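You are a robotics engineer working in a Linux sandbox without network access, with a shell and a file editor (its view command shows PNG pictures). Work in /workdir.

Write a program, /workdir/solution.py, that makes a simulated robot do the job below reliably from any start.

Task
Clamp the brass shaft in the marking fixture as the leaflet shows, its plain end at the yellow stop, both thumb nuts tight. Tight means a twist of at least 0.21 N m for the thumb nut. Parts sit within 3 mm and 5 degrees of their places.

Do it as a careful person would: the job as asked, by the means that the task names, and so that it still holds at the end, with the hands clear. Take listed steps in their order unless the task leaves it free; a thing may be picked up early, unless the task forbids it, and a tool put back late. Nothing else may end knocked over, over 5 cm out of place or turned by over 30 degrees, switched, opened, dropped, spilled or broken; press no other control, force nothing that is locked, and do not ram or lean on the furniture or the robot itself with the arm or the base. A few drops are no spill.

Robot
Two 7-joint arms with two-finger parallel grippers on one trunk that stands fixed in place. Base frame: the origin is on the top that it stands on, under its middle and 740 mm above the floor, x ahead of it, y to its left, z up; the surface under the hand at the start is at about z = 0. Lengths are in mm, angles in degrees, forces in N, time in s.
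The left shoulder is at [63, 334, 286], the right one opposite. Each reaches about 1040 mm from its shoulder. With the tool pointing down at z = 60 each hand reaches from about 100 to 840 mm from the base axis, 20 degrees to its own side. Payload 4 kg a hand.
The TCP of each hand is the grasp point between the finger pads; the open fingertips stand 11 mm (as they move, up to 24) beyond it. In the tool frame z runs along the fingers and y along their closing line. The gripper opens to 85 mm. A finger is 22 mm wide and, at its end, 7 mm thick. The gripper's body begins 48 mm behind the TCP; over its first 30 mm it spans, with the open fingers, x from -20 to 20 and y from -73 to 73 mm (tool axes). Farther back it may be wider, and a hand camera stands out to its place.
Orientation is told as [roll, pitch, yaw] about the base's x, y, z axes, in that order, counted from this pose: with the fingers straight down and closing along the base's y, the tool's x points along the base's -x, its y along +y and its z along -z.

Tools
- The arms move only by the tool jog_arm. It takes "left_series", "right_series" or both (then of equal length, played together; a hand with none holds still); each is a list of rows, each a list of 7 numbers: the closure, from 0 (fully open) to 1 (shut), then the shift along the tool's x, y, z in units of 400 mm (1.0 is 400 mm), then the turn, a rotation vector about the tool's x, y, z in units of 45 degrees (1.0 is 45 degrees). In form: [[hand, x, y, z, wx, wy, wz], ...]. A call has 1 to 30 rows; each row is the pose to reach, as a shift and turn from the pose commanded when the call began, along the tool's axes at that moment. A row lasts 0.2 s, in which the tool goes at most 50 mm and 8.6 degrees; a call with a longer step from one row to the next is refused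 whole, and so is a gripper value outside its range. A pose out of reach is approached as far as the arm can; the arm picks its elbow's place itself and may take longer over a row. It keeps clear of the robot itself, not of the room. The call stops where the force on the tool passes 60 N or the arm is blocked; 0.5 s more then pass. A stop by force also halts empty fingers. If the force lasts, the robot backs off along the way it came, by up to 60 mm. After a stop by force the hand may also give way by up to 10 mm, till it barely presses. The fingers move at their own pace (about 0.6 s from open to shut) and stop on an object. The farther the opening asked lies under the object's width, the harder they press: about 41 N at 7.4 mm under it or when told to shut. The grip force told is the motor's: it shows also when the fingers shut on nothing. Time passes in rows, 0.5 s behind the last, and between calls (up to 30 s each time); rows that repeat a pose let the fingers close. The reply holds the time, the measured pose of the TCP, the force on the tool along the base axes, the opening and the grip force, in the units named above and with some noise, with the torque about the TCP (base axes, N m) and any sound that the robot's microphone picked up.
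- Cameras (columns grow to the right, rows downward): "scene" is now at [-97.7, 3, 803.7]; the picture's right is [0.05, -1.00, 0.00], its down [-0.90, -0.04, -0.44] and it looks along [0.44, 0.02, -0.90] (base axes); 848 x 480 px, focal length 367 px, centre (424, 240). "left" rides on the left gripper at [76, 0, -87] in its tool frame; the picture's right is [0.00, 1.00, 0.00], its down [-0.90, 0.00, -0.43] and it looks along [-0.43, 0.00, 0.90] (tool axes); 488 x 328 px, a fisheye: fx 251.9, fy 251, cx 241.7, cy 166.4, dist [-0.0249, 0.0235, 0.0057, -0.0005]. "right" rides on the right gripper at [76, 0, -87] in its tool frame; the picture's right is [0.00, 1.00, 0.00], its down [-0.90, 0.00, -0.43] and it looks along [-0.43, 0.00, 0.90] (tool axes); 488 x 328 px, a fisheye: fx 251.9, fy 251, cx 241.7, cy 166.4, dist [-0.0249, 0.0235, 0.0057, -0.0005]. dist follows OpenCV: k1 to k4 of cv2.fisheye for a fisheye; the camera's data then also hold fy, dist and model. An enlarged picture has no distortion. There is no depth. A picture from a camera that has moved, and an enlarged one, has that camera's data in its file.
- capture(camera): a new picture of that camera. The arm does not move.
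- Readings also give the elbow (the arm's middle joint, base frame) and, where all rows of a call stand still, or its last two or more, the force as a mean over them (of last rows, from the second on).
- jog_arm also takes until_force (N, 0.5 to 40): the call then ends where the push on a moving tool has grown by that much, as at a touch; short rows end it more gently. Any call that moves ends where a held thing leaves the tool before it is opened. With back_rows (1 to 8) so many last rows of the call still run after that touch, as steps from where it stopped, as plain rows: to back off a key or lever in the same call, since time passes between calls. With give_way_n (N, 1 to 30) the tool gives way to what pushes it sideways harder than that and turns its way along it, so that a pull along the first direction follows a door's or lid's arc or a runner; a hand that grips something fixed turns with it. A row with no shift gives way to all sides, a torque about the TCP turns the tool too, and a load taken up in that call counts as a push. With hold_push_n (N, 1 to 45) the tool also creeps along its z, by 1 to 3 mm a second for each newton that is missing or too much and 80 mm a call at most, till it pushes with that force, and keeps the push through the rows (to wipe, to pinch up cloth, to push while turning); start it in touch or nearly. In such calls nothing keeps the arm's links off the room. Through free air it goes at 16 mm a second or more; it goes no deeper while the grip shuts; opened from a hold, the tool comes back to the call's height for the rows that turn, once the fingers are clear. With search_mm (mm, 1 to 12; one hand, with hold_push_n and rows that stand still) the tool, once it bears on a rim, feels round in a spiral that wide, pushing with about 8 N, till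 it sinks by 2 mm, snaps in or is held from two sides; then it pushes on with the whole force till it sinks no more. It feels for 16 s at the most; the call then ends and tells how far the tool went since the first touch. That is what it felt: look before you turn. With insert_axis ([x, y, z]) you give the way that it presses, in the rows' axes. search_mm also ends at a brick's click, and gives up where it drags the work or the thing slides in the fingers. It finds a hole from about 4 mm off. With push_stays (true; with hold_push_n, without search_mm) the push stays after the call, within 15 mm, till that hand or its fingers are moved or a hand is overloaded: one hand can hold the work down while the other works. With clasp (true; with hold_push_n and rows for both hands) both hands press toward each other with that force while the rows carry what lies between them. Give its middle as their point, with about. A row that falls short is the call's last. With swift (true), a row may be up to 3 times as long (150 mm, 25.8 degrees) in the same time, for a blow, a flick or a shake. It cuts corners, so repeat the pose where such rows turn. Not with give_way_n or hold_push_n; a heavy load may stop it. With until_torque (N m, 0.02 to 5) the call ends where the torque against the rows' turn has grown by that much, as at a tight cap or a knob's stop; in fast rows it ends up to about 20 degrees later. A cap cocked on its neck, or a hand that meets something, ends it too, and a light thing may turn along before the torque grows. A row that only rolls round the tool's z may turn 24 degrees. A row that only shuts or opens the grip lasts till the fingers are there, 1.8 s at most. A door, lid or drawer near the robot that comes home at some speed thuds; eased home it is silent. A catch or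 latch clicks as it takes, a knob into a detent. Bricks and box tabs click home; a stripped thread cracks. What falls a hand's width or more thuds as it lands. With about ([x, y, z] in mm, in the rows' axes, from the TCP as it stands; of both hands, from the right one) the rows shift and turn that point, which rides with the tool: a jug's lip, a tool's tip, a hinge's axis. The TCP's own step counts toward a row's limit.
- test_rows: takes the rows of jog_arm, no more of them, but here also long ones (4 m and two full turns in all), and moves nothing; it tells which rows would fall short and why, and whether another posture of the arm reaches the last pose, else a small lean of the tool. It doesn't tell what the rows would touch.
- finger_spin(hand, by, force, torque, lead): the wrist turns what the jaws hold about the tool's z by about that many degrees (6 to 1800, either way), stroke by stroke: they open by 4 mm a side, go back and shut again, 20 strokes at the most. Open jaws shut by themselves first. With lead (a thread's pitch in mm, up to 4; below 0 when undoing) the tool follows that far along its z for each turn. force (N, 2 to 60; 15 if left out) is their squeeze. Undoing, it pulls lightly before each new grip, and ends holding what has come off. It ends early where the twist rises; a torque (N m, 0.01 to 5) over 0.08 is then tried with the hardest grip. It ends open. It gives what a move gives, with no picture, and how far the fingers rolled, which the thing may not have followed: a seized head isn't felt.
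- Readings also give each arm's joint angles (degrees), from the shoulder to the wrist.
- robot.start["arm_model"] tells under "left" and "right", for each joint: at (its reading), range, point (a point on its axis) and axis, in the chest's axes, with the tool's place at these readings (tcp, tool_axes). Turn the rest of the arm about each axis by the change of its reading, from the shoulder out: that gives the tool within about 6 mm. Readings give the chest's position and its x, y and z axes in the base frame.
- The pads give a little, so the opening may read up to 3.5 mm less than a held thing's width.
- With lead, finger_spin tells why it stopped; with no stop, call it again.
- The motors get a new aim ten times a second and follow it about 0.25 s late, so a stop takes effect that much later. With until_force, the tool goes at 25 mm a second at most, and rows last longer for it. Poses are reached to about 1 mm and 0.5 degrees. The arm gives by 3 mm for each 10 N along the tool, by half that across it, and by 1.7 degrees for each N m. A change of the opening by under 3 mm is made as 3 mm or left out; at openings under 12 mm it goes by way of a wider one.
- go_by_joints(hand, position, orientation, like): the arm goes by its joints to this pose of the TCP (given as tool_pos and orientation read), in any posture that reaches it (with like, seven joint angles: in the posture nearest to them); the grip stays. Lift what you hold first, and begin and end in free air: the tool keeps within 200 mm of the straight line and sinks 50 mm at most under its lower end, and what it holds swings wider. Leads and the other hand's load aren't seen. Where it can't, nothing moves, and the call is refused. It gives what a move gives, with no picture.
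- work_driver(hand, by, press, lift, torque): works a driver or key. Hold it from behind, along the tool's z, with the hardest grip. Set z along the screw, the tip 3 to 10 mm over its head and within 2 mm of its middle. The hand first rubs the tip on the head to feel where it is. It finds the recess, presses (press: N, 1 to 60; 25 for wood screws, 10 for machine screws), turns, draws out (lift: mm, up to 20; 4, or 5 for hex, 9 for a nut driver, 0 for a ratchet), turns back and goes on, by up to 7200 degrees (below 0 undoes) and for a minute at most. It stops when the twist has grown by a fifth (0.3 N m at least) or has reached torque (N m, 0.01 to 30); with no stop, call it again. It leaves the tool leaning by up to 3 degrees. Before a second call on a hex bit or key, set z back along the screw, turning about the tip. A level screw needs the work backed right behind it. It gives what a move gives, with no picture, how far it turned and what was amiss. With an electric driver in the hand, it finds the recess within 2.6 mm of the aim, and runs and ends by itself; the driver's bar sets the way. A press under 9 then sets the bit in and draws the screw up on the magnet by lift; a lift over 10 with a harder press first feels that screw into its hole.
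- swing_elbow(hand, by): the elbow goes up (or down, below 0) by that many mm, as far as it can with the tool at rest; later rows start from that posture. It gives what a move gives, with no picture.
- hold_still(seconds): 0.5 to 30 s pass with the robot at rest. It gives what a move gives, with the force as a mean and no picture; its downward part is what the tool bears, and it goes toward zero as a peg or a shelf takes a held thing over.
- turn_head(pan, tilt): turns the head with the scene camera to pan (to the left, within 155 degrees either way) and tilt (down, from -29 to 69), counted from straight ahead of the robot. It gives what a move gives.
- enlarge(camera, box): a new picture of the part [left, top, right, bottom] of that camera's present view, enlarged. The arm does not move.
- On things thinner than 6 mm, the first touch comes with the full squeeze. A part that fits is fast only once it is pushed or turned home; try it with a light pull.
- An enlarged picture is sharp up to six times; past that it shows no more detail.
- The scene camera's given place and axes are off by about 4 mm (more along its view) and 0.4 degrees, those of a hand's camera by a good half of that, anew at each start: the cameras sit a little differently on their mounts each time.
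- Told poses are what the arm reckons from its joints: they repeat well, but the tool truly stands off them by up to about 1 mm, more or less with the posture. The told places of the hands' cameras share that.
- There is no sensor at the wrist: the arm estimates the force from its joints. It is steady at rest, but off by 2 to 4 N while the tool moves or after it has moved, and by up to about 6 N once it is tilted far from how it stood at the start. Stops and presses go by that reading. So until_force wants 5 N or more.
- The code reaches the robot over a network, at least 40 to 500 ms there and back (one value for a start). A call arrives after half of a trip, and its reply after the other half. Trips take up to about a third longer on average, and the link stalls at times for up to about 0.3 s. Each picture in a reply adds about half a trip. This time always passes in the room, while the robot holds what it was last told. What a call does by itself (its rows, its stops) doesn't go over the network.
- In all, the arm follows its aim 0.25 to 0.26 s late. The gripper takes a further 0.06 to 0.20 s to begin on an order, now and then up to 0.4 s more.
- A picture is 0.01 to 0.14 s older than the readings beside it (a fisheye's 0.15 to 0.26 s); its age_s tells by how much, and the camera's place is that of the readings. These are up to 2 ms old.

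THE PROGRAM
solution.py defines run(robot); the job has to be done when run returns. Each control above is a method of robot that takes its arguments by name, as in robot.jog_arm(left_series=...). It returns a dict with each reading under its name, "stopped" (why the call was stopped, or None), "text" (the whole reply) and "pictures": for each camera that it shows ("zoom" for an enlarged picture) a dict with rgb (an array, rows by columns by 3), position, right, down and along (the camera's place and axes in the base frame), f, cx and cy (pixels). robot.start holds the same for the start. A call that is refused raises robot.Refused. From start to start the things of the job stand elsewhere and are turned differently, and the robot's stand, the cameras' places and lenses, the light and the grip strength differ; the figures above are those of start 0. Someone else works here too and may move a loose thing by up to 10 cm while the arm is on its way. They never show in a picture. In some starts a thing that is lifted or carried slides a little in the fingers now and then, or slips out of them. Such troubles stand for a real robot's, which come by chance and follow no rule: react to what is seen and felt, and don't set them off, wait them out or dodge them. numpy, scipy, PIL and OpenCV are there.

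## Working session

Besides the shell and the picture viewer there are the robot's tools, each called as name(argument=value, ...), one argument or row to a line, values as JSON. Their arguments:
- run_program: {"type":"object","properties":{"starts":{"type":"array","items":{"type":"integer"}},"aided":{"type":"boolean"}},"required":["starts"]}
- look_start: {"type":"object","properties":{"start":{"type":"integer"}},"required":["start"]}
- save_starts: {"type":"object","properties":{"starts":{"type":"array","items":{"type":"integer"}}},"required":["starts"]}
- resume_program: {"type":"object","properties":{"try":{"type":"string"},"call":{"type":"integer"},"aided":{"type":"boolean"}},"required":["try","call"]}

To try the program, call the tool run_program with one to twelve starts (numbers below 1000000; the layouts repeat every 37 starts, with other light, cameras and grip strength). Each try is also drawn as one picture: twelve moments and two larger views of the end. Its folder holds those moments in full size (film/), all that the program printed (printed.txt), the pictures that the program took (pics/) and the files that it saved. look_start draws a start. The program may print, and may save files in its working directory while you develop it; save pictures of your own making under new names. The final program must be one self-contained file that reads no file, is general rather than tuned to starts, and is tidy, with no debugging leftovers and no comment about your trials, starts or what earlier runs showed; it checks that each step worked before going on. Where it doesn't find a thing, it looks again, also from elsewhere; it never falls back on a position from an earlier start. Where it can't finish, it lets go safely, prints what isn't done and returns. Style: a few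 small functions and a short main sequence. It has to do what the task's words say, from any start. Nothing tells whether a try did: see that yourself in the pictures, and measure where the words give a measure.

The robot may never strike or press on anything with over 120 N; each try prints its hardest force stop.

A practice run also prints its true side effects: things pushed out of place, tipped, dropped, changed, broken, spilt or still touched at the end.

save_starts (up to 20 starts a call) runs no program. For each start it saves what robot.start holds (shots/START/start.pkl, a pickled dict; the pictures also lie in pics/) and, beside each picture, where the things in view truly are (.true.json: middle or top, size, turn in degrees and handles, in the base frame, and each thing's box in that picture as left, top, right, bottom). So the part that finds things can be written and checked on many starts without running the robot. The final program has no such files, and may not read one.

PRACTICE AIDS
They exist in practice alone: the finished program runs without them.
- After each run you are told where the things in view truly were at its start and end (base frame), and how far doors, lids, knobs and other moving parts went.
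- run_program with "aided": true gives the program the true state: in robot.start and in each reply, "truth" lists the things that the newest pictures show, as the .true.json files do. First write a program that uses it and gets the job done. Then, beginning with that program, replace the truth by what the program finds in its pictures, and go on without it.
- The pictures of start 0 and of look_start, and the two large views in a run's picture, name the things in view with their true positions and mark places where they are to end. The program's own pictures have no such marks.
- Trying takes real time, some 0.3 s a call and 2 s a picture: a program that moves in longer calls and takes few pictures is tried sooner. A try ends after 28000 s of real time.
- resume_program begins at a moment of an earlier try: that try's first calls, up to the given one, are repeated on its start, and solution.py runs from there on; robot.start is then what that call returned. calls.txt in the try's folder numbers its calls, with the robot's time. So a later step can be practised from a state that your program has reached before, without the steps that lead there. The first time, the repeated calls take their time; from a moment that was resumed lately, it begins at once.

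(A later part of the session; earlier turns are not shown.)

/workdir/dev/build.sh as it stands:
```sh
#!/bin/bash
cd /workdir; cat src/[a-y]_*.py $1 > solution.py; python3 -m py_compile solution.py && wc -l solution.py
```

View /tmp/b.png

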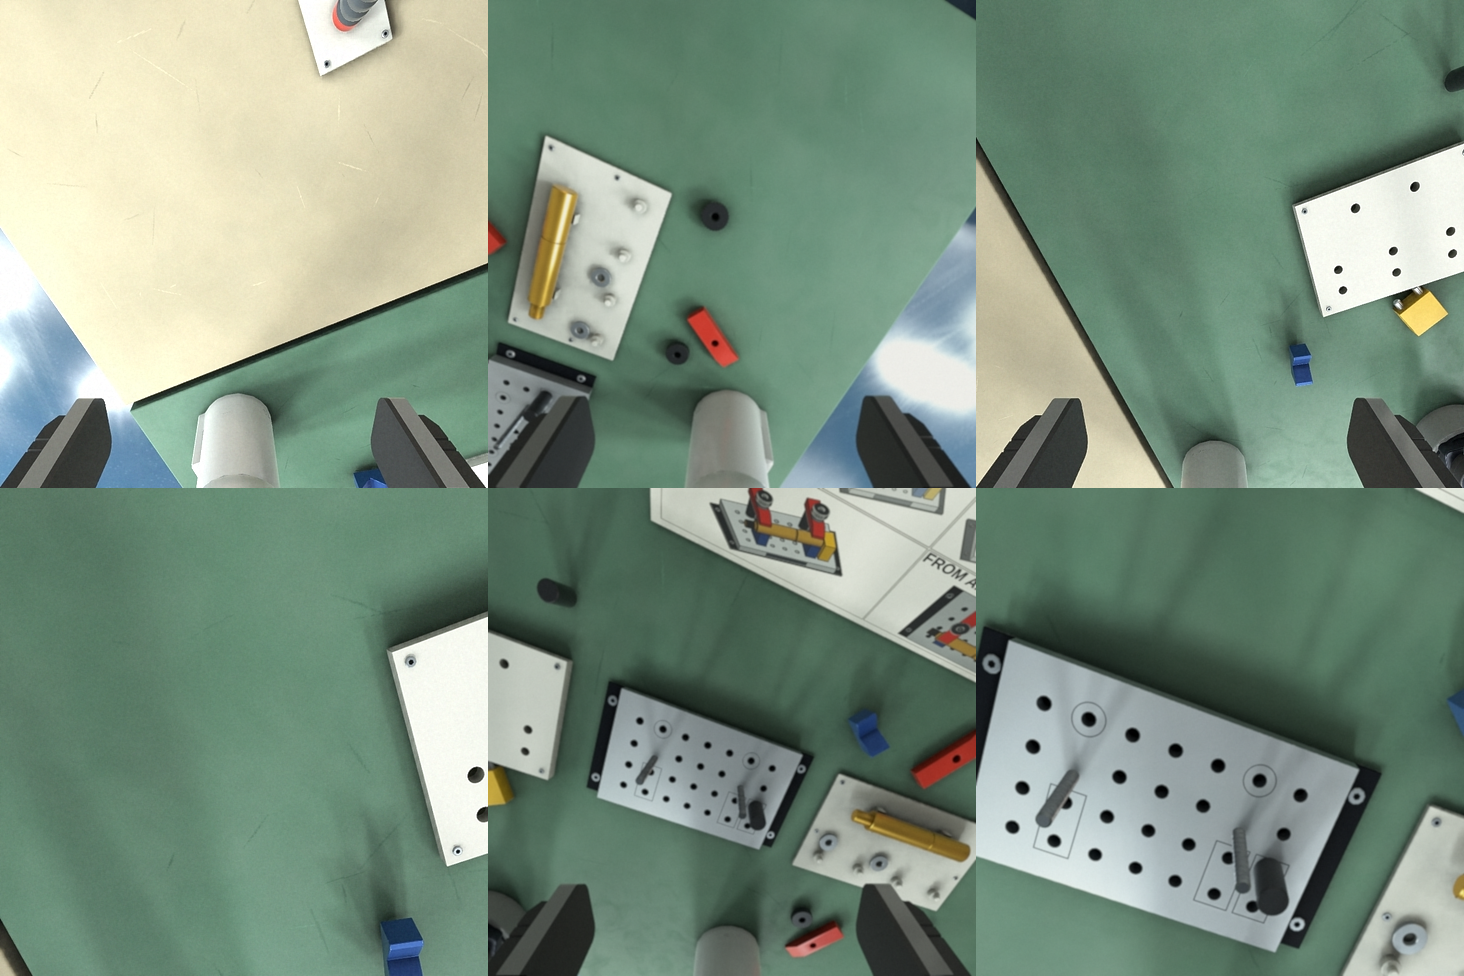

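run_program(
  starts=[0,1,2,4,5,7,9,11,13,14,15,16],
)

```text
start 0: the program ran to its end; ended at 41 s after 25 calls; force stops 0; side effects: none; picture: runs/011_start0/film.png
truly, at the start (base frame, mm): end stop middle [171.0, 252.0, 26.0], turned -96.0 degrees; turned brass shaft middle [422.0, -191.0, 13.0], turned -11.0 degrees; vee block middle [440.0, 423.0, 21.0], turned -107.0 degrees; heel post middle [401.0, 84.0, 27.0], turned 159.0 degrees; clamp strap middle [172.0, -291.0, 8.0], turned 52.0 degrees; thick washer middle [308.0, -83.0, 9.0], turned -80.0 degrees; vee block middle [127.0, 182.0, 21.0], turned -139.0 degrees; heel post middle [459.0, 216.0, 27.0], turned 153.0 degrees; clamp strap middle [434.0, 17.0, 8.0], turned -33.0 degrees; thick washer middle [265.0, -119.0, 9.0], turned -88.0 degrees; thumb nut middle [317.0, -190.0, 14.0], turned 104.0 degrees; thumb nut middle [304.0, -300.0, 8.0], turned -134.0 degrees; leaflet middle [601.0, 118.0, 133.0], turned -93.0 degrees
truly, at the end (base frame, mm): end stop middle [171.0, 252.0, 26.0], turned -96.0 degrees; turned brass shaft middle [422.0, -191.0, 13.0], turned -11.0 degrees; vee block middle [440.0, 423.0, 21.0], turned -107.0 degrees; heel post middle [401.0, 84.0, 27.0], turned 159.0 degrees; clamp strap middle [172.0, -291.0, 8.0], turned 52.0 degrees; thick washer middle [308.0, -83.0, 9.0], turned -80.0 degrees; vee block middle [127.0, 182.0, 21.0], turned -139.0 degrees; heel post middle [459.0, 216.0, 27.0], turned 153.0 degrees; clamp strap middle [434.0, 17.0, 8.0], turned -33.0 degrees; thick washer middle [265.0, -119.0, 9.0], turned -88.0 degrees; thumb nut middle [317.0, -190.0, 14.0], turned 104.0 degrees; thumb nut middle [304.0, -300.0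, 8.0], turned -134.0 degrees
[  37.2   28.1   75.8   82.1  -27.2   90.3 -143.3] [   3.    16.3   17.    80.9   -4.7   83.4 -166.1] None
[ 48.2  21.4   1.3  69.9  -0.5  88.7 133. ] [ 48.2  21.4   1.3  69.9  -0.5  88.7 133. ] [ 48.1  21.4   1.2  69.9  -0.4  88.7 132.9]
left 16 sim [-29. -10.  31. 110.   5.  79.  -8.] real [-27.6 -10.6  31.9 110.2   5.5  79.   -8.2] None up [-27.6 -10.6  31.9 110.2   5.5  79.   -8.2] [-67.2  -7.8  -0.6 109.3  -0.2  78.6   0.6]
right 33 sim [ -6. -15.  47. 111.  11.  80. -16.] real [ -7.3 -14.4  45.8 110.5  10.4  80.  -15.7] None up [-20.7 -11.5  36.7 110.3   7.1  79.3 -10.4] [-66.7  -7.8  -0.6 109.3   0.   78.7   0.3]
[77.3 99.8] [789.3 386.4] 366.8
left 12 sim [13.  3. -8. 99.  0. 78. -0.] real [12.5  3.5 -8.  98.7  0.6 78.  -0.6] None up [12.5  3.5 -8.  98.7  0.6 78.  -0.6] [19.8  3.2 -0.1 98.9  0.1 78.   0. ]
left 12 sim [-28. -11.  31. 110.   6.  79.  -8.] real [-28.3 -10.6  31.4 110.2   5.3  79.   -8.1] None up [-28.3 -10.6  31.4 110.2   5.3  79.   -8.1] [-67.3  -7.9  -0.5 109.4  -0.3  78.6   0.5]
right 12 sim [19.  3. -1. 99.  0. 78.  0.] real [17.8  3.2 -2.  98.8  0.2 78.1  0.2] None up [17.8  3.2 -2.  98.8  0.2 78.1  0.2] [19.5  3.2 -0.1 98.9  0.1 78.   0.3]
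right 12 sim [-22. -11.  36. 110.   7.  79. -10.] real [-23.  -11.   35.5 110.2   6.5  78.9  -9.3] None up [-23.  -11.   35.5 110.2   6.5  78.9  -9.3] [-67.2  -7.6  -0.6 109.2  -0.1  78.5   0.6]

start 1: the program ran to its end; ended at 37 s after 24 calls; force stops 0; side effects: none; picture: runs/011_start1/film.png
truly, at the start (base frame, mm): end stop middle [190.0, -40.0, 26.0], turned -169.0 degrees; turned brass shaft middle [325.0, -463.0, 23.0], turned -90.0 degrees; vee block middle [310.0, 199.0, 21.0], turned -39.0 degrees; heel post middle [167.0, 55.0, 27.0], turned 107.0 degrees; clamp strap middle [412.0, -376.0, 8.0], turned 122.0 degrees; thick washer middle [273.0, -398.0, 9.0], turned -90.0 degrees; vee block middle [201.0, -293.0, 21.0], turned 74.0 degrees; heel post middle [434.0, -118.0, 27.0], turned 123.0 degrees; clamp strap middle [101.0, -423.0, 8.0], turned -69.0 degrees; thick washer middle [253.0, -452.0, 13.0], turned -94.0 degrees; thumb nut middle [156.0, -438.0, 8.0], turned 165.0 degrees; thumb nut middle [222.0, -549.0, 11.0], turned 31.0 degrees; leaflet middle [576.0, -260.0, 133.0], turned -91.0 degrees
truly, at the end (base frame, mm): end stop middle [190.0, -40.0, 26.0], turned -169.0 degrees; turned brass shaft middle [325.0, -463.0, 23.0], turned -90.0 degrees; vee block middle [310.0, 199.0, 21.0], turned -39.0 degrees; heel post middle [167.0, 55.0, 27.0], turned 107.0 degrees; clamp strap middle [412.0, -376.0, 8.0], turned 122.0 degrees; thick washer middle [273.0, -398.0, 9.0], turned -90.0 degrees; vee block middle [201.0, -293.0, 21.0], turned 74.0 degrees; heel post middle [434.0, -118.0, 27.0], turned 123.0 degrees; clamp strap middle [101.0, -423.0, 8.0], turned -69.0 degrees; thick washer middle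 [253.0, -452.0, 13.0], turned -94.0 degrees; thumb nut middle [156.0, -438.0, 8.0], turned 165.0 degrees; thumb nut middle [222.0, -549.0, 11.0], turned 31.0 degrees
[ 50.1  27.7  -4.3  65.8   2.   86.5 126.1] [ 50.1  27.7  -4.3  65.8   2.   86.5 126.1] [ 53.3  27.6   1.4  65.9  -0.7  86.5 128.1]
[ -34.4   20.8   10.4   76.5   -3.7   82.9 -135.4] [ -34.4   20.8   10.4   76.5   -3.7   82.9 -135.4] [ -40.5   20.9    1.    76.2   -0.3   82.8 -138.4]
right 16 sim [-55.  -8.  10. 110.   1.  78.  -2.] real [-51.7  -8.8  12.1 110.1   2.   78.2  -2.6] None up [-51.7  -8.8  12.1 110.1   2.   78.2  -2.6] [-67.   -8.2  -0.6 109.7   0.   78.2   0.5]
left 33 sim [ -7. -14.  46. 111.  10.  80. -16.] real [ -8.4 -14.2  45.3 110.5  10.1  79.8 -15.2] None up [-25.7 -10.7  33.2 110.2   6.   79.   -8.9] [-66.9  -7.8  -0.6 109.4   0.   78.7   0.2]
[140.8 125.6] [722.1 359.7] 299.4
left 12 sim [14.  3. -6. 99.  0. 78. -0.] real [13.8  3.3 -6.1 98.9  0.3 77.8 -0.1] None up [13.8  3.3 -6.1 98.9  0.3 77.8 -0.1] [19.4  3.1 -0.2 99.   0.  77.8  0.3]
left 12 sim [-26. -11.  33. 110.   6.  79.  -9.] real [-26.9 -10.6  32.7 110.2   5.5  78.8  -8.3] None up [-26.9 -10.6  32.7 110.2   5.5  78.8  -8.3] [-67.4  -7.7  -0.6 109.2  -0.4  78.6   0.5]
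right 12 sim [ -9.   5. -31.  98.   2.  78.  -2.] real [ -6.5   4.6 -28.5  98.1   2.3  78.1  -2.3] None up [ -6.5   4.6 -28.5  98.1   2.3  78.1  -2.3] [19.6  3.3 -0.2 98.9  0.  78.   0.2]
right 12 sim [-50.  -9.  14. 110.   2.  78.  -3.] real [-53.4  -8.2  10.8 109.7   1.6  78.5  -2.2] None up [-53.4  -8.2  10.8 109.7   1.6  78.5  -2.2] [-66.8  -7.7  -0.6 109.4   0.   78.4   0.3]

start 2: the program ran to its end; ended at 49 s after 26 calls; force stops 0; side effects: none; picture: runs/011_start2/film.png
truly, at the start (base frame, mm): end stop middle [41.0, 196.0, 26.0], turned 163.0 degrees; turned brass shaft middle [275.0, -213.0, 23.0], turned -90.0 degrees; vee block middle [96.0, 223.0, 21.0], turned -25.0 degrees; heel post middle [116.0, 79.0, 27.0], turned 117.0 degrees; clamp strap middle [347.0, -156.0, 8.0], turned 25.0 degrees; thick washer middle [233.0, -140.0, 9.0], turned -102.0 degrees; vee block middle [393.0, 20.0, 21.0], turned -150.0 degrees; heel post middle [418.0, 319.0, 27.0], turned -126.0 degrees; clamp strap middle [141.0, 1.0, 8.0], turned 21.0 degrees; thick washer middle [227.0, -239.0, 9.0], turned -73.0 degrees; thumb nut middle [116.0, -195.0, 8.0], turned 82.0 degrees; thumb nut middle [141.0, -307.0, 8.0], turned -171.0 degrees; leaflet middle [561.0, 96.0, 133.0], turned -92.0 degrees
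truly, at the end (base frame, mm): end stop middle [41.0, 196.0, 26.0], turned 163.0 degrees; turned brass shaft middle [275.0, -213.0, 23.0], turned -90.0 degrees; vee block middle [96.0, 223.0, 21.0], turned -25.0 degrees; heel post middle [116.0, 79.0, 27.0], turned 117.0 degrees; clamp strap middle [347.0, -156.0, 8.0], turned 25.0 degrees; thick washer middle [233.0, -140.0, 9.0], turned -102.0 degrees; vee block middle [393.0, 20.0, 21.0], turned -150.0 degrees; heel post middle [418.0, 319.0, 27.0], turned -126.0 degrees; clamp strap middle [141.0, 1.0, 8.0], turned 21.0 degrees; thick washer middle [227.0, -239.0, 9.0], turned -73.0 degrees; thumb nut middle [116.0, -195.0, 8.0], turned 82.0 degrees; thumb nut middle [141.0, -307.0, 8.0], turned -171.0 degrees
[-26.1  24.1 -54.7  81.9  19.5  84.  151.8] [ -8.3  17.7 -25.2  82.5   7.5  81.5 163. ] None
[  7.7  21.9 -33.3  78.6  12.   82.8 139.4] [ 20.1  19.6 -14.1  79.    4.8  81.9 145.9] [ 30.4  18.7   0.9  79.4  -0.2  81.8 150.5]
left 33 sim [-46.  -9.  17. 110.   3.  78.  -4.] real [-45.7  -8.8  17.6 109.9   2.5  78.5  -3.4] None up [-45.7  -8.8  17.6 109.9   2.5  78.5  -3.4] [-67.2  -7.8  -0.6 109.5  -0.3  78.5   0.9]
right 33 sim [-26. -11.  33. 110.   6.  79.  -9.] real [-26.  -11.1  33.  110.5   5.9  78.9  -8.8] None up [-26.  -11.1  33.  110.5   5.9  78.9  -8.8] [-67.3  -8.1  -0.6 109.5  -0.4  78.5   0.7]
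[128.7 120.2] [735.5 365. ] 312.6
left 12 sim [ -3.   4. -25.  98.   2.  78.  -2.] real [ -1.7   4.1 -23.2  98.4   1.7  77.9  -1.9] None up [ -1.7   4.1 -23.2  98.4   1.7  77.9  -1.9] [19.8  3.2 -0.1 99.   0.1 77.9 -0.1]
left 12 sim [-44.  -9.  19. 110.   3.  79.  -4.] real [-42.6  -9.1  20.2 110.    2.9  78.7  -4.2] None up [-42.6  -9.1  20.2 110.    2.9  78.7  -4.2] [-67.5  -7.9  -0.5 109.4  -0.4  78.6   0.9]
right 12 sim [14.  3. -6. 99.  0. 78. -0.] real [13.6  3.2 -6.5 99.   0.3 77.9 -0.1] None up [13.6  3.2 -6.5 99.   0.3 77.9 -0.1] [19.6  3.  -0.2 99.2  0.  77.8  0.3]
right 12 sim [-27. -11.  32. 110.   6.  79.  -9.] real [-27.  -10.5  32.1 110.1   5.7  79.1  -8.4] None up [-27.  -10.5  32.1 110.1   5.7  79.1  -8.4] [-66.7  -7.7  -0.6 109.3   0.   78.8   0.2]

start 4: the program ran to its end; ended at 37 s after 27 calls; force stops 0; side effects: none; picture: runs/011_start4/film.png
truly, at the start (base frame, mm): end stop middle [112.0, 98.0, 26.0], turned -21.0 degrees; turned brass shaft middle [275.0, -413.0, 23.0], turned -90.0 degrees; vee block middle [230.0, 150.0, 26.0], turned -90.0 degrees; heel post middle [146.0, -26.0, 27.0], turned -113.0 degrees; clamp strap middle [378.0, -292.0, 8.0], turned 151.0 degrees; thick washer middle [230.0, -324.0, 9.0], turned -86.0 degrees; vee block middle [383.0, 152.0, 21.0], turned -29.0 degrees; heel post middle [136.0, -128.0, 27.0], turned 167.0 degrees; clamp strap middle [311.0, -575.0, 8.0], turned -111.0 degrees; thick washer middle [227.0, -418.0, 9.0], turned -104.0 degrees; thumb nut middle [121.0, -432.0, 8.0], turned 118.0 degrees; thumb nut middle [122.0, -488.0, 8.0], turned 126.0 degrees; leaflet middle [522.0, -53.0, 133.0], turned -90.0 degrees
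truly, at the end (base frame, mm): end stop middle [112.0, 98.0, 26.0], turned -21.0 degrees; turned brass shaft middle [275.0, -413.0, 23.0], turned -90.0 degrees; vee block middle [230.0, 150.0, 26.0], turned -90.0 degrees; heel post middle [146.0, -26.0, 27.0], turned -113.0 degrees; clamp strap middle [378.0, -292.0, 8.0], turned 151.0 degrees; thick washer middle [230.0, -324.0, 9.0], turned -86.0 degrees; vee block middle [383.0, 152.0, 21.0], turned -29.0 degrees; heel post middle [136.0, -128.0, 27.0], turned 167.0 degrees; clamp strap middle [311.0, -575.0, 8.0], turned -111.0 degrees; thick washer middle [227.0, -418.0, 9.0], turned -104.0 degrees; thumb nut middle [121.0, -432.0, 8.0], turned 118.0 degrees; thumb nut middle [122.0, -488.0, 8.0], turned 126.0 degrees
[ 13.6  33.6 -26.5  59.2  14.4  90.  143.8] [ 18.8  32.3 -15.6  59.4   8.3  89.3 147.8] [ 27.4  31.2   1.6  59.9  -0.7  88.9 153.9]
[  32.    10.7   57.7   94.6   -9.3   79.7 -153.4] [  32.    10.7   57.7   94.6   -9.3   79.7 -153.4] None
right 16 sim [ 21. -27.  57. 111.  23.  85. -36.] real [ 21.7 -27.7  56.3 111.   23.   85.4 -36.5] None up [ -9.8 -13.9  44.  110.7  10.   79.4 -15.1] [-66.7  -8.   -0.6 109.6   0.1  78.1  -0.1]
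left 33 sim [-27. -11.  32. 110.   6.  79.  -9.] real [-28.4 -10.6  31.1 110.5   5.6  78.7  -8.1] None up [-28.4 -10.6  31.1 110.5   5.6  78.7  -8.1] [-67.1  -8.   -0.6 109.7  -0.1  78.3   0.5]
[ 88.9 104.3] [777.4 381.7] 354.7
left 12 sim [12.  3. -8. 99.  1. 78. -0.] real [11.6  3.2 -8.4 99.   0.4 77.7 -0.1] None up [11.6  3.2 -8.4 99.   0.4 77.7 -0.1] [19.4  2.9 -0.2 99.3 -0.1 77.7  0.5]
left 12 sim [-29. -10.  31. 110.   5.  79.  -8.] real [-26.  -10.6  33.2 110.2   5.9  79.   -8.6] None up [-26.  -10.6  33.2 110.2   5.9  79.   -8.6] [-67.1  -7.6  -0.6 109.4  -0.1  78.6   0.4]
right 12 sim [29.  3. 10. 99. -1. 78.  1.] real [26.8  3.   7.7 99.3 -0.5 77.9  0.7] None up [26.8  3.   7.7 99.3 -0.5 77.9  0.7] [19.4  3.1 -0.2 99.2 -0.1 77.8  0.2]
right 12 sim [-12. -13.  43. 111.   9.  79. -14.] real [-10.6 -13.6  44.2 110.6   9.3  79.3 -14. ] None up [-32.8  -9.9  28.  110.2   4.5  78.5  -6.6] [-67.3  -7.8  -0.6 109.5  -0.3  78.3   0.8]

start 5: the program ran to its end; ended at 42 s after 26 calls; force stops 0; side effects: none; picture: runs/011_start5/film.png
truly, at the start (base frame, mm): end stop middle [204.0, 79.0, 26.0], turned 146.0 degrees; turned brass shaft middle [275.0, -313.0, 23.0], turned -90.0 degrees; vee block middle [140.0, 37.0, 21.0], turned 52.0 degrees; heel post middle [160.0, 139.0, 9.0], turned 93.0 degrees; clamp strap middle [108.0, -487.0, 8.0], turned 4.0 degrees; thick washer middle [207.0, -255.0, 9.0], turned -88.0 degrees; vee block middle [356.0, 40.0, 21.0], turned 167.0 degrees; heel post middle [347.0, 336.0, 27.0], turned -135.0 degrees; clamp strap middle [383.0, -358.0, 8.0], turned 158.0 degrees; thick washer middle [222.0, -331.0, 9.0], turned -100.0 degrees; thumb nut middle [141.0, -344.0, 8.0], turned 31.0 degrees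; thumb nut middle [213.0, -441.0, 8.0], turned -16.0 degrees; leaflet middle [510.0, -63.0, 133.0], turned -85.0 degrees
truly, at the end (base frame, mm): end stop middle [204.0, 79.0, 26.0], turned 146.0 degrees; turned brass shaft middle [275.0, -313.0, 23.0], turned -90.0 degrees; vee block middle [140.0, 37.0, 21.0], turned 52.0 degrees; heel post middle [160.0, 139.0, 9.0], turned 93.0 degrees; clamp strap middle [108.0, -487.0, 8.0], turned 4.0 degrees; thick washer middle [207.0, -255.0, 9.0], turned -88.0 degrees; vee block middle [356.0, 40.0, 21.0], turned 167.0 degrees; heel post middle [347.0, 336.0, 27.0], turned -135.0 degrees; clamp strap middle [383.0, -358.0, 8.0], turned 158.0 degrees; thick washer middle [222.0, -331.0, 9.0], turned -100.0 degrees; thumb nut middle [141.0, -344.0, 8.0], turned 31.0 degrees; thumb nut middle [213.0, -441.0, 8.0], turned -16.0 degrees
[-13.1  27.9 -48.6  75.1  20.6  85.8 146.6] [  1.8  22.6 -21.9  75.6   8.3  83.3 157. ] None
[-47.   23.6 -90.8  86.3  23.8  93.6 137.8] [-40.6  11.1 -66.9  86.4  10.3  89.2 154. ] None
right 33 sim [-93.  -8. -22. 109.  -3.  79.   5.] real [-89.6  -7.9 -19.4 108.9  -2.8  78.7   4.7] None up [-89.6  -7.9 -19.4 108.9  -2.8  78.7   4.7] [-67.1  -7.9  -0.6 109.4  -0.3  78.5   0.4]
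left 33 sim [-38.  -9.  23. 110.   4.  79.  -5.] real [-39.4  -9.3  22.9 110.1   3.3  78.5  -4.8] None up [-39.4  -9.3  22.9 110.1   3.3  78.5  -4.8] [-67.5  -7.8  -0.6 109.5  -0.4  78.4   0.9]
[59.3 91. ] [808.  393.3] 386.0
left 12 sim [  2.   4. -19.  99.   1.  78.  -1.] real [  3.2   3.9 -17.8  98.6   1.2  77.8  -1. ] None up [  3.2   3.9 -17.8  98.6   1.2  77.8  -1. ] [19.7  3.2 -0.2 99.1  0.  77.8  0.4]
left 12 sim [-38.  -9.  23. 110.   4.  79.  -5.] real [-37.7  -9.4  24.4 110.1   3.5  78.6  -5. ] None up [-37.7  -9.4  24.4 110.1   3.5  78.6  -5. ] [-67.7  -7.8  -0.6 109.4  -0.5  78.5   1. ]
right 12 sim [-38.  10. -66.  98.   9.  78. -10.] real [-38.3  10.7 -67.9  97.5  10.1  78.7 -11.3] None up [-38.3  10.7 -67.9  97.5  10.1  78.7 -11.3] [19.7  3.3 -0.2 98.9  0.  77.9 -0. ]
right 12 sim [-96.  -8. -25. 109.  -3.  79.   6.] real [-92.7  -8.2 -21.9 108.9  -3.2  78.7   5.6] None up [-92.7  -8.2 -21.9 108.9  -3.2  78.7   5.6] [-67.2  -8.1  -0.6 109.5  -0.2  78.6   0.6]

start 7: the program ran to its end; ended at 44 s after 24 calls; force stops 0; side effects: none; picture: runs/011_start7/film.png
truly, at the start (base frame, mm): end stop middle [160.0, -227.0, 26.0], turned -73.0 degrees; turned brass shaft middle [359.0, -438.0, 18.0], turned 23.0 degrees; vee block middle [439.0, 8.0, 21.0], turned 160.0 degrees; heel post middle [141.0, 151.0, 27.0], turned -172.0 degrees; clamp strap middle [461.0, -538.0, 8.0], turned -95.0 degrees; thick washer middle [270.0, -371.0, 9.0], turned -86.0 degrees; vee block middle [416.0, -131.0, 21.0], turned -104.0 degrees; heel post middle [203.0, -3.0, 27.0], turned -117.0 degrees; clamp strap middle [395.0, -611.0, 8.0], turned 49.0 degrees; thick washer middle [255.0, -452.0, 13.0], turned -83.0 degrees; thumb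 nut middle [274.0, -521.0, 14.0], turned -172.0 degrees; thumb nut middle [242.0, -588.0, 8.0], turned -7.0 degrees; leaflet middle [594.0, -215.0, 133.0], turned -93.0 degrees
truly, at the end (base frame, mm): end stop middle [160.0, -227.0, 26.0], turned -73.0 degrees; turned brass shaft middle [359.0, -438.0, 18.0], turned 23.0 degrees; vee block middle [439.0, 8.0, 21.0], turned 160.0 degrees; heel post middle [141.0, 151.0, 27.0], turned -172.0 degrees; clamp strap middle [461.0, -538.0, 8.0], turned -95.0 degrees; thick washer middle [270.0, -371.0, 9.0], turned -86.0 degrees; vee block middle [416.0, -131.0, 21.0], turned -104.0 degrees; heel post middle [203.0, -3.0, 27.0], turned -117.0 degrees; clamp strap middle [395.0, -611.0, 8.0], turned 49.0 degrees; thick washer middle [255.0, -452.0, 13.0], turned -83.0 degrees; thumb nut middle [274.0, -521.0, 14.0], turned -172.0 degrees; thumb nut middle [242.0, -588.0, 8.0], turned -7.0 degrees
[ 46.1  37.2   3.2  38.7  -2.  104.1 136. ] [ 46.1  37.2   3.2  38.7  -2.  104.1 136. ] [ 45.8  37.3   2.1  38.6  -1.3 104.2 135.6]
[ -24.    10.4   17.1   83.4   -3.2   86.7 -139. ] [ -24.    10.4   17.1   83.4   -3.2   86.7 -139. ] [ -37.4   10.5    0.4   82.9   -0.2   86.6 -142.3]
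right 16 sim [-37. -10.  25. 110.   4.  79.  -6.] real [-35.3  -9.7  25.9 110.2   4.2  78.6  -6. ] None up [-35.3  -9.7  25.9 110.2   4.2  78.6  -6. ] [-67.4  -7.9  -0.6 109.5  -0.3  78.4   0.8]
left 33 sim [ -5. -15.  47. 111.  11.  80. -17.] real [ -6.  -14.7  46.8 110.7  10.9  79.8 -16.4] None up [-19.7 -11.6  37.5 110.5   7.3  79.  -10.8] [-66.7  -7.7  -0.6 109.4   0.1  78.4   0.1]
[74.2 98.1] [793.2 387.9] 370.4
left 12 sim [20.  3. -0. 99.  0. 78.  0.] real [18.6  3.2 -1.2 99.1  0.1 77.8  0.4] None up [18.6  3.2 -1.2 99.1  0.1 77.8  0.4] [19.6  3.2 -0.1 99.   0.1 77.8  0.4]
left 12 sim [-21. -12.  37. 110.   7.  79. -10.] real [-22.2 -11.2  36.  110.3   6.5  78.9  -9.5] None up [-22.2 -11.2  36.  110.3   6.5  78.9  -9.5] [-67.1  -7.7  -0.6 109.3  -0.3  78.5   0.7]
right 12 sim [  6.   4. -15.  99.   1.  78.  -1.] real [  6.6   3.7 -14.6  98.7   1.2  77.8  -1.3] None up [  6.6   3.7 -14.6  98.7   1.2  77.8  -1.3] [20.1  3.2 -0.1 99.1  0.3 77.8 -0.1]
right 12 sim [-35. -10.  26. 110.   4.  79.  -6.] real [-34.4  -9.8  26.5 110.3   4.5  78.6  -6.3] None up [-34.4  -9.8  26.5 110.3   4.5  78.6  -6.3] [-67.1  -7.9  -0.6 109.6  -0.1  78.3   0.6]

start 9: the program ran to its end; ended at 35 s after 25 calls; force stops 0; side effects: none; picture: runs/011_start9/film.png
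truly, at the start (base frame, mm): end stop middle [219.0, -124.0, 26.0], turned 129.0 degrees; turned brass shaft middle [325.0, -463.0, 23.0], turned -90.0 degrees; vee block middle [199.0, 116.0, 21.0], turned 130.0 degrees; heel post middle [378.0, -187.0, 27.0], turned 102.0 degrees; clamp strap middle [132.0, -257.0, 8.0], turned 174.0 degrees; thick washer middle [255.0, -381.0, 18.0], turned -90.0 degrees; vee block middle [443.0, -352.0, 21.0], turned -92.0 degrees; heel post middle [432.0, -260.0, 27.0], turned -3.0 degrees; clamp strap middle [397.0, -606.0, 8.0], turned 42.0 degrees; thick washer middle [261.0, -450.0, 13.0], turned -79.0 degrees; thumb nut middle [208.0, -518.0, 14.0], turned -90.0 degrees; thumb nut middle [211.0, -573.0, 8.0], turned -166.0 degrees; leaflet middle [582.0, -104.0, 133.0], turned -89.0 degrees
truly, at the end (base frame, mm): end stop middle [219.0, -124.0, 26.0], turned 129.0 degrees; turned brass shaft middle [325.0, -463.0, 23.0], turned -90.0 degrees; vee block middle [199.0, 116.0, 21.0], turned 130.0 degrees; heel post middle [378.0, -187.0, 27.0], turned 102.0 degrees; clamp strap middle [132.0, -257.0, 8.0], turned 174.0 degrees; thick washer middle [255.0, -381.0, 18.0], turned -90.0 degrees; vee block middle [443.0, -352.0, 21.0], turned -92.0 degrees; heel post middle [432.0, -260.0, 27.0], turned -3.0 degrees; clamp strap middle [397.0, -606.0, 8.0], turned 42.0 degrees; thick washer middle [261.0, -450.0, 13.0], turned -79.0 degrees; thumb nut middle [208.0, -518.0, 14.0], turned -90.0 degrees; thumb nut middle [211.0, -573.0, 8.0], turned -166.0 degrees
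[ 46.5  37.4   4.1  38.5  -2.6 104.2 136.1] [ 46.5  37.4   4.1  38.5  -2.6 104.2 136.1] [ 45.8  37.4   2.2  38.6  -1.3 104.1 135.5]
[  13.4   10.2   45.6   92.7   -7.4   80.3 -147.1] [  13.4   10.2   45.6   92.7   -7.4   80.3 -147.1] [ -23.9    8.8    0.2   91.5   -0.1   79.7 -155.8]
right 16 sim [  4. -18.  52. 111.  14.  81. -22.] real [  4.7 -18.9  52.2 111.   14.7  80.9 -22.6] None up [-39.4  -9.4  22.5 110.    3.5  78.6  -4.9] [-67.2  -8.   -0.6 109.5  -0.3  78.5   0.8]
left 33 sim [ -4. -15.  48. 111.  11.  80. -17.] real [ -5.7 -15.2  46.6 110.7  11.1  79.8 -16.5] None up [-20.1 -11.8  37.1 110.4   7.2  79.  -10.5] [-66.8  -7.9  -0.6 109.4  -0.1  78.4   0.6]
[117.7 115.8] [746.6 369. ] 324.1
left 12 sim [19.  3. -1. 99.  0. 78.  0.] real [18.2  3.3 -1.4 98.9 -0.1 78.1  0.4] None up [18.2  3.3 -1.4 98.9 -0.1 78.1  0.4] [19.3  3.3 -0.2 98.9 -0.2 78.1  0.5]
left 12 sim [-21. -12.  36. 110.   7.  79. -10.] real [-22.5 -11.2  35.8 110.3   6.4  79.   -9.6] None up [-22.5 -11.2  35.8 110.3   6.4  79.   -9.6] [-67.1  -7.8  -0.6 109.4  -0.3  78.5   0.5]
right 12 sim [  2.   4. -19.  99.   1.  78.  -1.] real [  3.1   3.8 -17.9  98.5   1.1  77.9  -1.2] None up [  3.1   3.8 -17.9  98.5   1.1  77.9  -1.2] [19.6  3.2 -0.2 99.  -0.1 77.9  0.2]
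right 12 sim [-39.  -9.  23. 110.   4.  79.  -5.] real [-41.8  -9.2  20.8 110.1   3.1  78.6  -4.3] None up [-41.8  -9.2  20.8 110.1   3.1  78.6  -4.3] [-67.5  -8.   -0.6 109.6  -0.4  78.4   1. ]

start 11: the program ran to its end; ended at 33 s after 24 calls; force stops 0; side effects: none; picture: runs/011_start11/film.png
truly, at the start (base frame, mm): end stop middle [161.0, 191.0, 26.0], turned 126.0 degrees; turned brass shaft middle [371.0, -144.0, 17.0], turned 35.0 degrees; vee block middle [423.0, 387.0, 21.0], turned -153.0 degrees; heel post middle [385.0, 221.0, 9.0], turned -167.0 degrees; clamp strap middle [387.0, -44.0, 8.0], turned -92.0 degrees; thick washer middle [269.0, -79.0, 13.0], turned -70.0 degrees; vee block middle [152.0, 246.0, 21.0], turned 92.0 degrees; heel post middle [442.0, 115.0, 27.0], turned -144.0 degrees; clamp strap middle [198.0, -121.0, 8.0], turned 16.0 degrees; thick washer middle [276.0, -167.0, 9.0], turned -89.0 degrees; thumb nut middle [250.0, -223.0, 14.0], turned 149.0 degrees; thumb nut middle [292.0, -314.0, 8.0], turned 41.0 degrees; leaflet middle [573.0, 134.0, 133.0], turned -92.0 degrees
truly, at the end (base frame, mm): end stop middle [161.0, 191.0, 26.0], turned 126.0 degrees; turned brass shaft middle [371.0, -144.0, 17.0], turned 35.0 degrees; vee block middle [423.0, 387.0, 21.0], turned -153.0 degrees; heel post middle [385.0, 221.0, 9.0], turned -167.0 degrees; clamp strap middle [387.0, -44.0, 8.0], turned -92.0 degrees; thick washer middle [269.0, -79.0, 13.0], turned -70.0 degrees; vee block middle [152.0, 246.0, 21.0], turned 92.0 degrees; heel post middle [442.0, 115.0, 27.0], turned -144.0 degrees; clamp strap middle [198.0, -121.0, 8.0], turned 16.0 degrees; thick washer middle [276.0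, -167.0, 9.0], turned -89.0 degrees; thumb nut middle [250.0, -223.0, 14.0], turned 149.0 degrees; thumb nut middle [292.0, -314.0, 8.0], turned 41.0 degrees
[  -8.9   20.4   34.3   78.1  -11.4   85.  -137.5] [  -8.9   20.4   34.3   78.1  -11.4   85.  -137.5] [ -31.3   19.     1.    77.1   -0.3   83.9 -147.9]
[ 46.   21.3  -1.5  75.7   0.5  82.8 132.4] [ 46.   21.3  -1.5  75.7   0.5  82.8 132.4] [ 47.6  21.2   1.   75.8  -0.4  82.8 133.3]
left 16 sim [-25. -11.  33. 110.   6.  79.  -9.] real [-24.9 -11.   34.1 110.4   6.   78.7  -8.6] None up [-24.9 -11.   34.1 110.4   6.   78.7  -8.6] [-67.4  -7.8  -0.6 109.5  -0.4  78.3   1. ]
right 33 sim [ -8. -14.  46. 111.  10.  80. -15.] real [ -8.6 -14.4  45.  110.8  10.1  79.5 -15.1] None up [-27.6 -10.6  31.6 110.4   5.5  78.7  -8.1] [-66.9  -7.9  -0.6 109.5  -0.2  78.4   0.5]
[141.9 125.5] [721.6 359.2] 298.7
left 12 sim [15.  3. -5. 99.  0. 78. -0.] real [14.4  3.3 -5.6 99.   0.2 77.9  0.2] None up [14.4  3.3 -5.6 99.   0.2 77.9  0.2] [19.4  3.2 -0.2 99.1 -0.2 77.8  0.6]
left 12 sim [-26. -11.  33. 110.   6.  79.  -9.] real [-26.3 -10.7  33.1 110.3   5.7  78.9  -8.3] None up [-26.3 -10.7  33.1 110.3   5.7  78.9  -8.3] [-67.3  -7.8  -0.6 109.4  -0.3  78.5   0.7]
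right 12 sim [12.  3. -8. 99.  0. 78. -0.] real [12.3  3.2 -7.9 99.   0.4 77.7 -0.2] None up [12.3  3.2 -7.9 99.   0.4 77.7 -0.2] [19.6  3.  -0.2 99.2  0.  77.7  0.3]
right 12 sim [-28. -11.  31. 110.   6.  79.  -8.] real [-28.3 -10.5  31.1 110.3   5.5  78.8  -7.9] None up [-28.3 -10.5  31.1 110.3   5.5  78.8  -7.9] [-67.   -7.9  -0.6 109.4  -0.1  78.5   0.6]

start 13: the program ran to its end; ended at 42 s after 26 calls; force stops 0; side effects: none; picture: runs/011_start13/film.png
truly, at the start (base frame, mm): end stop middle [227.0, -100.0, 26.0], turned 12.0 degrees; turned brass shaft middle [296.0, -336.0, 12.0], turned -1.0 degrees; vee block middle [88.0, -63.0, 21.0], turned 31.0 degrees; heel post middle [413.0, -13.0, 27.0], turned -133.0 degrees; clamp strap middle [287.0, -599.0, 8.0], turned -109.0 degrees; thick washer middle [255.0, -381.0, 18.0], turned -90.0 degrees; vee block middle [410.0, 181.0, 21.0], turned -64.0 degrees; heel post middle [230.0, -167.0, 27.0], turned 113.0 degrees; clamp strap middle [180.0, -555.0, 8.0], turned -27.0 degrees; thick washer middle [303.0, -403.0, 9.0], turned -86.0 degrees; thumb nut middle [212.0, -443.0, 8.0], turned -14.0 degrees; thumb nut middle [239.0, -513.0, 14.0], turned -148.0 degrees; leaflet middle [562.0, -170.0, 133.0], turned -94.0 degrees
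truly, at the end (base frame, mm): end stop middle [227.0, -100.0, 26.0], turned 12.0 degrees; turned brass shaft middle [296.0, -336.0, 12.0], turned -1.0 degrees; vee block middle [88.0, -63.0, 21.0], turned 31.0 degrees; heel post middle [413.0, -13.0, 27.0], turned -133.0 degrees; clamp strap middle [287.0, -599.0, 8.0], turned -109.0 degrees; thick washer middle [255.0, -381.0, 18.0], turned -90.0 degrees; vee block middle [410.0, 181.0, 21.0], turned -64.0 degrees; heel post middle [230.0, -167.0, 27.0], turned 113.0 degrees; clamp strap middle [180.0, -555.0, 8.0], turned -27.0 degrees; thick washer middle [303.0, -403.0, 9.0], turned -86.0 degrees; thumb nut middle [212.0, -443.0, 8.0], turned -14.0 degrees; thumb nut middle [239.0, -513.0, 14.0], turned -148.0 degrees
[ 16.6  35.7 -26.2  55.4  14.9  91.6 142.1] [ 21.   34.5 -16.1  55.6   9.   90.9 145.8] [ 29.4  33.4   1.7  56.1  -0.9  90.5 152. ]
[  27.8   17.4   60.1   84.3  -15.    87.  -148.1] [  21.    15.2   49.2   84.   -11.5   86.  -152.1] None
right 16 sim [  5. -19.  52. 111.  15.  81. -22.] real [  4.9 -18.3  52.5 110.8  14.6  81.  -22.1] None up [-41.6  -9.   20.5 109.9   3.3  78.7  -4.9] [-66.8  -7.8  -0.6 109.4   0.   78.5   0.1]
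left 33 sim [-27. -11.  32. 110.   6.  79.  -9.] real [-25.2 -11.1  33.5 110.6   6.2  78.7  -9.1] None up [-25.2 -11.1  33.5 110.6   6.2  78.7  -9.1] [-67.2  -8.1  -0.6 109.7  -0.2  78.3   0.7]
[115.5 114.7] [749.  369.7] 326.5
left 12 sim [15.  3. -5. 99.  0. 78. -0.] real [14.2  3.2 -5.8 99.   0.4 77.8 -0.3] None up [14.2  3.2 -5.8 99.   0.4 77.8 -0.3] [19.5  3.  -0.2 99.2  0.1 77.8  0.1]
left 12 sim [-26. -11.  33. 110.   6.  79.  -9.] real [-26.6 -10.7  32.8 110.3   5.6  78.8  -8.3] None up [-26.6 -10.7  32.8 110.3   5.6  78.8  -8.3] [-67.5  -7.8  -0.6 109.5  -0.4  78.4   0.8]
right 12 sim [  0.   4. -21.  99.   1.  78.  -1.] real [  1.2   4.  -19.7  98.3   1.3  78.1  -1. ] None up [  1.2   4.  -19.7  98.3   1.3  78.1  -1. ] [19.5  3.2 -0.2 98.9 -0.1 78.1  0.6]
right 12 sim [-41.  -9.  21. 110.   3.  79.  -5.] real [-39.4  -9.2  22.3 109.9   3.5  78.7  -5.3] None up [-39.4  -9.2  22.3 109.9   3.5  78.7  -5.3] [-66.9  -7.7  -0.6 109.3  -0.1  78.6   0.3]

start 14: the program ran to its end; ended at 35 s after 25 calls; force stops 0; side effects: none; picture: runs/011_start14/film.png
truly, at the start (base frame, mm): end stop middle [223.0, 90.0, 28.0], turned -90.0 degrees; turned brass shaft middle [353.0, -434.0, 18.0], turned -145.0 degrees; vee block middle [428.0, 103.0, 21.0], turned 86.0 degrees; heel post middle [126.0, -30.0, 27.0], turned -64.0 degrees; clamp strap middle [149.0, -323.0, 8.0], turned 0.0 degrees; thick washer middle [255.0, -381.0, 18.0], turned -90.0 degrees; vee block middle [356.0, 211.0, 21.0], turned -145.0 degrees; heel post middle [411.0, -207.0, 27.0], turned 142.0 degrees; clamp strap middle [415.0, -520.0, 8.0], turned -89.0 degrees; thick washer middle [251.0, -419.0, 9.0], turned -92.0 degrees; thumb nut middle [201.0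, -526.0, 8.0], turned -114.0 degrees; thumb nut middle [293.0, -606.0, 8.0], turned 153.0 degrees; leaflet middle [577.0, -196.0, 133.0], turned -100.0 degrees
truly, at the end (base frame, mm): end stop middle [223.0, 90.0, 28.0], turned -90.0 degrees; turned brass shaft middle [353.0, -434.0, 18.0], turned -145.0 degrees; vee block middle [428.0, 103.0, 21.0], turned 86.0 degrees; heel post middle [126.0, -30.0, 27.0], turned -64.0 degrees; clamp strap middle [149.0, -323.0, 8.0], turned 0.0 degrees; thick washer middle [255.0, -381.0, 18.0], turned -90.0 degrees; vee block middle [356.0, 211.0, 21.0], turned -145.0 degrees; heel post middle [411.0, -207.0, 27.0], turned 142.0 degrees; clamp strap middle [415.0, -520.0, 8.0], turned -89.0 degrees; thick washer middle [251.0, -419.0, 9.0], turned -92.0 degrees; thumb nut middle [201.0, -526.0, 8.0], turned -114.0 degrees; thumb nut middle [293.0, -606.0, 8.0], turned 153.0 degrees
[ 18.6  36.3 -24.1  54.   14.   92.  142.3] [ 25.1  34.7  -9.   54.4   5.1  91.2 147.6] [ 30.1  34.3   1.8  54.6  -1.   91.1 151.5]
[  24.3   27.4   65.6   80.4  -24.8   87.6 -140.2] [   0.4   19.3   24.    79.5   -7.8   82.6 -156.6] None
right 16 sim [-28. -11.  31. 110.   6.  79.  -8.] real [-27.2 -10.6  32.3 110.2   5.5  78.9  -8.1] None up [-27.2 -10.6  32.3 110.2   5.5  78.9  -8.1] [-67.2  -7.8  -0.6 109.4  -0.3  78.6   0.7]
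left 33 sim [-19. -12.  38. 110.   7.  79. -11.] real [-19.2 -12.3  37.8 110.8   7.4  78.8 -11.1] None up [-19.2 -12.3  37.8 110.8   7.4  78.8 -11.1] [-67.3  -8.1  -0.5 109.7  -0.4  78.2   0.8]
[112.4 113.8] [752.1 371.5] 329.6
left 12 sim [20.  3.  0. 99. -0. 78.  0.] real [19.1  3.  -0.8 99.1  0.2 77.9  0.1] None up [19.1  3.  -0.8 99.1  0.2 77.9  0.1] [19.6  3.  -0.2 99.   0.1 77.9  0.2]
left 12 sim [-20. -12.  37. 110.   7.  79. -10.] real [-18.4 -11.8  38.8 110.3   7.4  79.3 -11. ] None up [-18.4 -11.8  38.8 110.3   7.4  79.3 -11. ] [-67.1  -7.6  -0.6 109.2  -0.1  78.7   0.3]
right 12 sim [13.  3. -7. 99.  0. 78. -0.] real [13.   3.5 -7.7 98.7  0.9 78.  -0.9] None up [13.   3.5 -7.7 98.7  0.9 78.  -0.9] [20.2  3.3 -0.1 98.9  0.4 78.1 -0.4]
right 12 sim [-28. -11.  32. 110.   6.  79.  -8.] real [-27.9 -10.5  31.5 110.2   5.6  78.9  -8.2] None up [-27.9 -10.5  31.5 110.2   5.6  78.9  -8.2] [-67.   -7.9  -0.6 109.4  -0.1  78.5   0.4]

start 15: the program ran to its end; ended at 36 s after 26 calls; force stops 0; side effects: none; picture: runs/011_start15/film.png
truly, at the start (base frame, mm): end stop middle [126.0, 7.0, 26.0], turned -165.0 degrees; turned brass shaft middle [275.0, -213.0, 23.0], turned -90.0 degrees; vee block middle [372.0, 339.0, 21.0], turned -154.0 degrees; heel post middle [122.0, 89.0, 27.0], turned 93.0 degrees; clamp strap middle [369.0, -155.0, 8.0], turned -5.0 degrees; thick washer middle [214.0, -149.0, 9.0], turned -94.0 degrees; vee block middle [16.0, 211.0, 21.0], turned 70.0 degrees; heel post middle [169.0, -90.0, 27.0], turned 111.0 degrees; clamp strap middle [447.0, -242.0, 8.0], turned -110.0 degrees; thick washer middle [205.0, -187.0, 18.0], turned -90.0 degrees; thumb nut middle [123.0, -217.0, 8.0], turned -150.0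 degrees; thumb nut middle [141.0, -300.0, 8.0], turned -172.0 degrees; leaflet middle [508.0, 75.0, 133.0], turned -91.0 degrees
truly, at the end (base frame, mm): end stop middle [126.0, 7.0, 26.0], turned -165.0 degrees; turned brass shaft middle [275.0, -213.0, 23.0], turned -90.0 degrees; vee block middle [372.0, 339.0, 21.0], turned -154.0 degrees; heel post middle [122.0, 89.0, 27.0], turned 93.0 degrees; clamp strap middle [369.0, -155.0, 8.0], turned -5.0 degrees; thick washer middle [214.0, -149.0, 9.0], turned -94.0 degrees; vee block middle [16.0, 211.0, 21.0], turned 70.0 degrees; heel post middle [169.0, -90.0, 27.0], turned 111.0 degrees; clamp strap middle [447.0, -242.0, 8.0], turned -110.0 degrees; thick washer middle [205.0, -187.0, 18.0], turned -90.0 degrees; thumb nut middle [123.0, -217.0, 8.0], turned -150.0 degrees; thumb nut middle [141.0, -300.0, 8.0], turned -172.0 degrees
[  36.8   27.6   74.6   84.8  -26.6   87.4 -142.8] [  24.7   19.7   49.7   84.4  -15.    82.9 -154.7] None
[ 21.8  10.9 -20.3  80.8   3.9  89.  138.6] [ 21.8  10.9 -20.3  80.8   3.9  89.  138.6] [ 38.3   9.8   0.5  81.4   0.1  88.8 142.6]
left 16 sim [  2. -17.  51. 111.  14.  81. -21.] real [  0.9 -17.2  50.4 110.9  13.3  80.4 -19.8] None up [ -9.4 -13.9  44.5 110.7   9.9  79.5 -14.7] [-66.9  -7.8  -0.6 109.5  -0.1  78.3   0.3]
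right 33 sim [-32. -10.  28. 110.   5.  79.  -7.] real [-33.2 -10.   27.3 110.2   4.6  78.7  -7. ] None up [-33.2 -10.   27.3 110.2   4.6  78.7  -7. ] [-66.9  -7.9  -0.6 109.4  -0.1  78.5   0.2]
[ 89.4 103.5] [777.  380.5] 354.5
left 12 sim [29.  3. 10. 99. -1. 78.  1.] real [27.2  3.   7.9 99.3 -0.4 77.8  0.7] None up [27.2  3.   7.9 99.3 -0.4 77.8  0.7] [19.6  3.1 -0.2 99.1  0.  77.7  0.2]
left 12 sim [-11. -13.  43. 111.   9.  79. -14.] real [-10.4 -13.6  43.9 110.5   9.4  79.6 -14.2] None up [-33.3  -9.8  27.2 110.1   4.5  78.7  -6.7] [-66.9  -7.7  -0.6 109.3  -0.2  78.5   0.4]
right 12 sim [  8.   4. -13.  99.   1.  78.  -1.] real [  7.6   3.4 -12.6  98.8   0.7  77.7  -0.4] None up [  7.6   3.4 -12.6  98.8   0.7  77.7  -0.4] [19.3  3.  -0.2 99.2 -0.1 77.7  0.5]
right 12 sim [-33. -10.  27. 110.   5.  79.  -7.] real [-32.7  -9.9  27.5 110.2   4.8  78.7  -7. ] None up [-32.7  -9.9  27.5 110.2   4.8  78.7  -7. ] [-66.7  -7.8  -0.6 109.5   0.1  78.4   0.2]

start 16: the program ran to its end; ended at 36 s after 25 calls; force stops 0; side effects: none; picture: runs/011_start16/film.png
truly, at the start (base frame, mm): end stop middle [76.0, 248.0, 26.0], turned -171.0 degrees; turned brass shaft middle [225.0, -263.0, 23.0], turned -90.0 degrees; vee block middle [296.0, 114.0, 21.0], turned -161.0 degrees; heel post middle [366.0, 347.0, 27.0], turned 100.0 degrees; clamp strap middle [-12.0, -219.0, 8.0], turned 37.0 degrees; thick washer middle [180.0, -182.0, 9.0], turned -92.0 degrees; vee block middle [94.0, -100.0, 21.0], turned -32.0 degrees; heel post middle [299.0, 14.0, 9.0], turned 91.0 degrees; clamp strap middle [335.0, -168.0, 8.0], turned -128.0 degrees; thick washer middle [154.0, -264.0, 9.0], turned -90.0 degrees; thumb nut middle [15.0, -196.0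, 8.0], turned -18.0 degrees; thumb nut middle [115.0, -434.0, 8.0], turned 121.0 degrees; leaflet middle [496.0, -28.0, 133.0], turned -91.0 degrees
truly, at the end (base frame, mm): end stop middle [76.0, 248.0, 26.0], turned -171.0 degrees; turned brass shaft middle [225.0, -263.0, 23.0], turned -90.0 degrees; vee block middle [296.0, 114.0, 21.0], turned -161.0 degrees; heel post middle [366.0, 347.0, 27.0], turned 100.0 degrees; clamp strap middle [-12.0, -219.0, 8.0], turned 37.0 degrees; thick washer middle [180.0, -182.0, 9.0], turned -92.0 degrees; vee block middle [94.0, -100.0, 21.0], turned -32.0 degrees; heel post middle [299.0, 14.0, 9.0], turned 91.0 degrees; clamp strap middle [335.0, -168.0, 8.0], turned -128.0 degrees; thick washer middle [154.0, -264.0, 9.0], turned -90.0 degrees; thumb nut middle [15.0, -196.0, 8.0], turned -18.0 degrees; thumb nut middle [115.0, -434.0, 8.0], turned 121.0 degrees
[ 32.5  -3.1   5.4  95.4   0.3  87.7 152.8] [ 32.5  -3.1   5.4  95.4   0.3  87.7 152.8] [ 26.4  -2.9  -0.3  95.3  -0.   87.7 153.3]
[ 42.1  17.9  -2.9  80.6   0.9  81.3 135. ] [ 42.1  17.9  -2.9  80.6   0.9  81.3 135. ] [ 44.7  17.7   0.8  80.8  -0.3  81.3 136.1]
left 33 sim [-23. -11.  35. 110.   7.  79. -10.] real [-25.  -11.   34.  110.3   6.   79.   -8.9] None up [-25.  -11.   34.  110.3   6.   79.   -8.9] [-67.3  -7.9  -0.6 109.4  -0.3  78.6   0.6]
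right 33 sim [-11. -14.  44. 111.   9.  79. -14.] real [-12.1 -13.3  42.8 110.6   9.1  79.5 -13.7] None up [-33.6  -9.9  26.9 110.2   4.6  78.7  -6.8] [-66.8  -7.8  -0.6 109.4   0.   78.5   0.2]
[135.  122.2] [728.9 361.8] 306.1
left 12 sim [15.  3. -5. 99.  0. 78. -0.] real [14.4  3.2 -5.5 99.   0.4 77.9 -0.1] None up [14.4  3.2 -5.5 99.   0.4 77.9 -0.1] [19.5  3.  -0.2 99.2  0.1 77.8  0.2]
left 12 sim [-26. -11.  33. 110.   6.  79.  -9.] real [-23.4 -11.   34.9 110.2   6.3  79.   -9.4] None up [-23.4 -11.   34.9 110.2   6.3  79.   -9.4] [-66.9  -7.8  -0.6 109.3  -0.2  78.5   0.5]
right 12 sim [  7.   4. -13.  99.   1.  78.  -1.] real [  7.9   3.7 -13.2  98.7   1.2  77.9  -1.3] None up [  7.9   3.7 -13.2  98.7   1.2  77.9  -1.3] [20.1  3.2 -0.1 99.1  0.3 77.8 -0.3]
right 12 sim [-33. -10.  27. 110.   5.  79.  -7.] real [-33.  -10.1  27.5 110.3   4.7  78.7  -7. ] None up [-33.  -10.1  27.5 110.3   4.7  78.7  -7. ] [-67.2  -8.   -0.6 109.5  -0.1  78.4   0.3]
```

```bash
cd /workdir; sed -i '2a print=lambda *a,**k:None' dev/survey1.py; dev/build.sh dev/survey1.py
```

```text
444 solution.py
```

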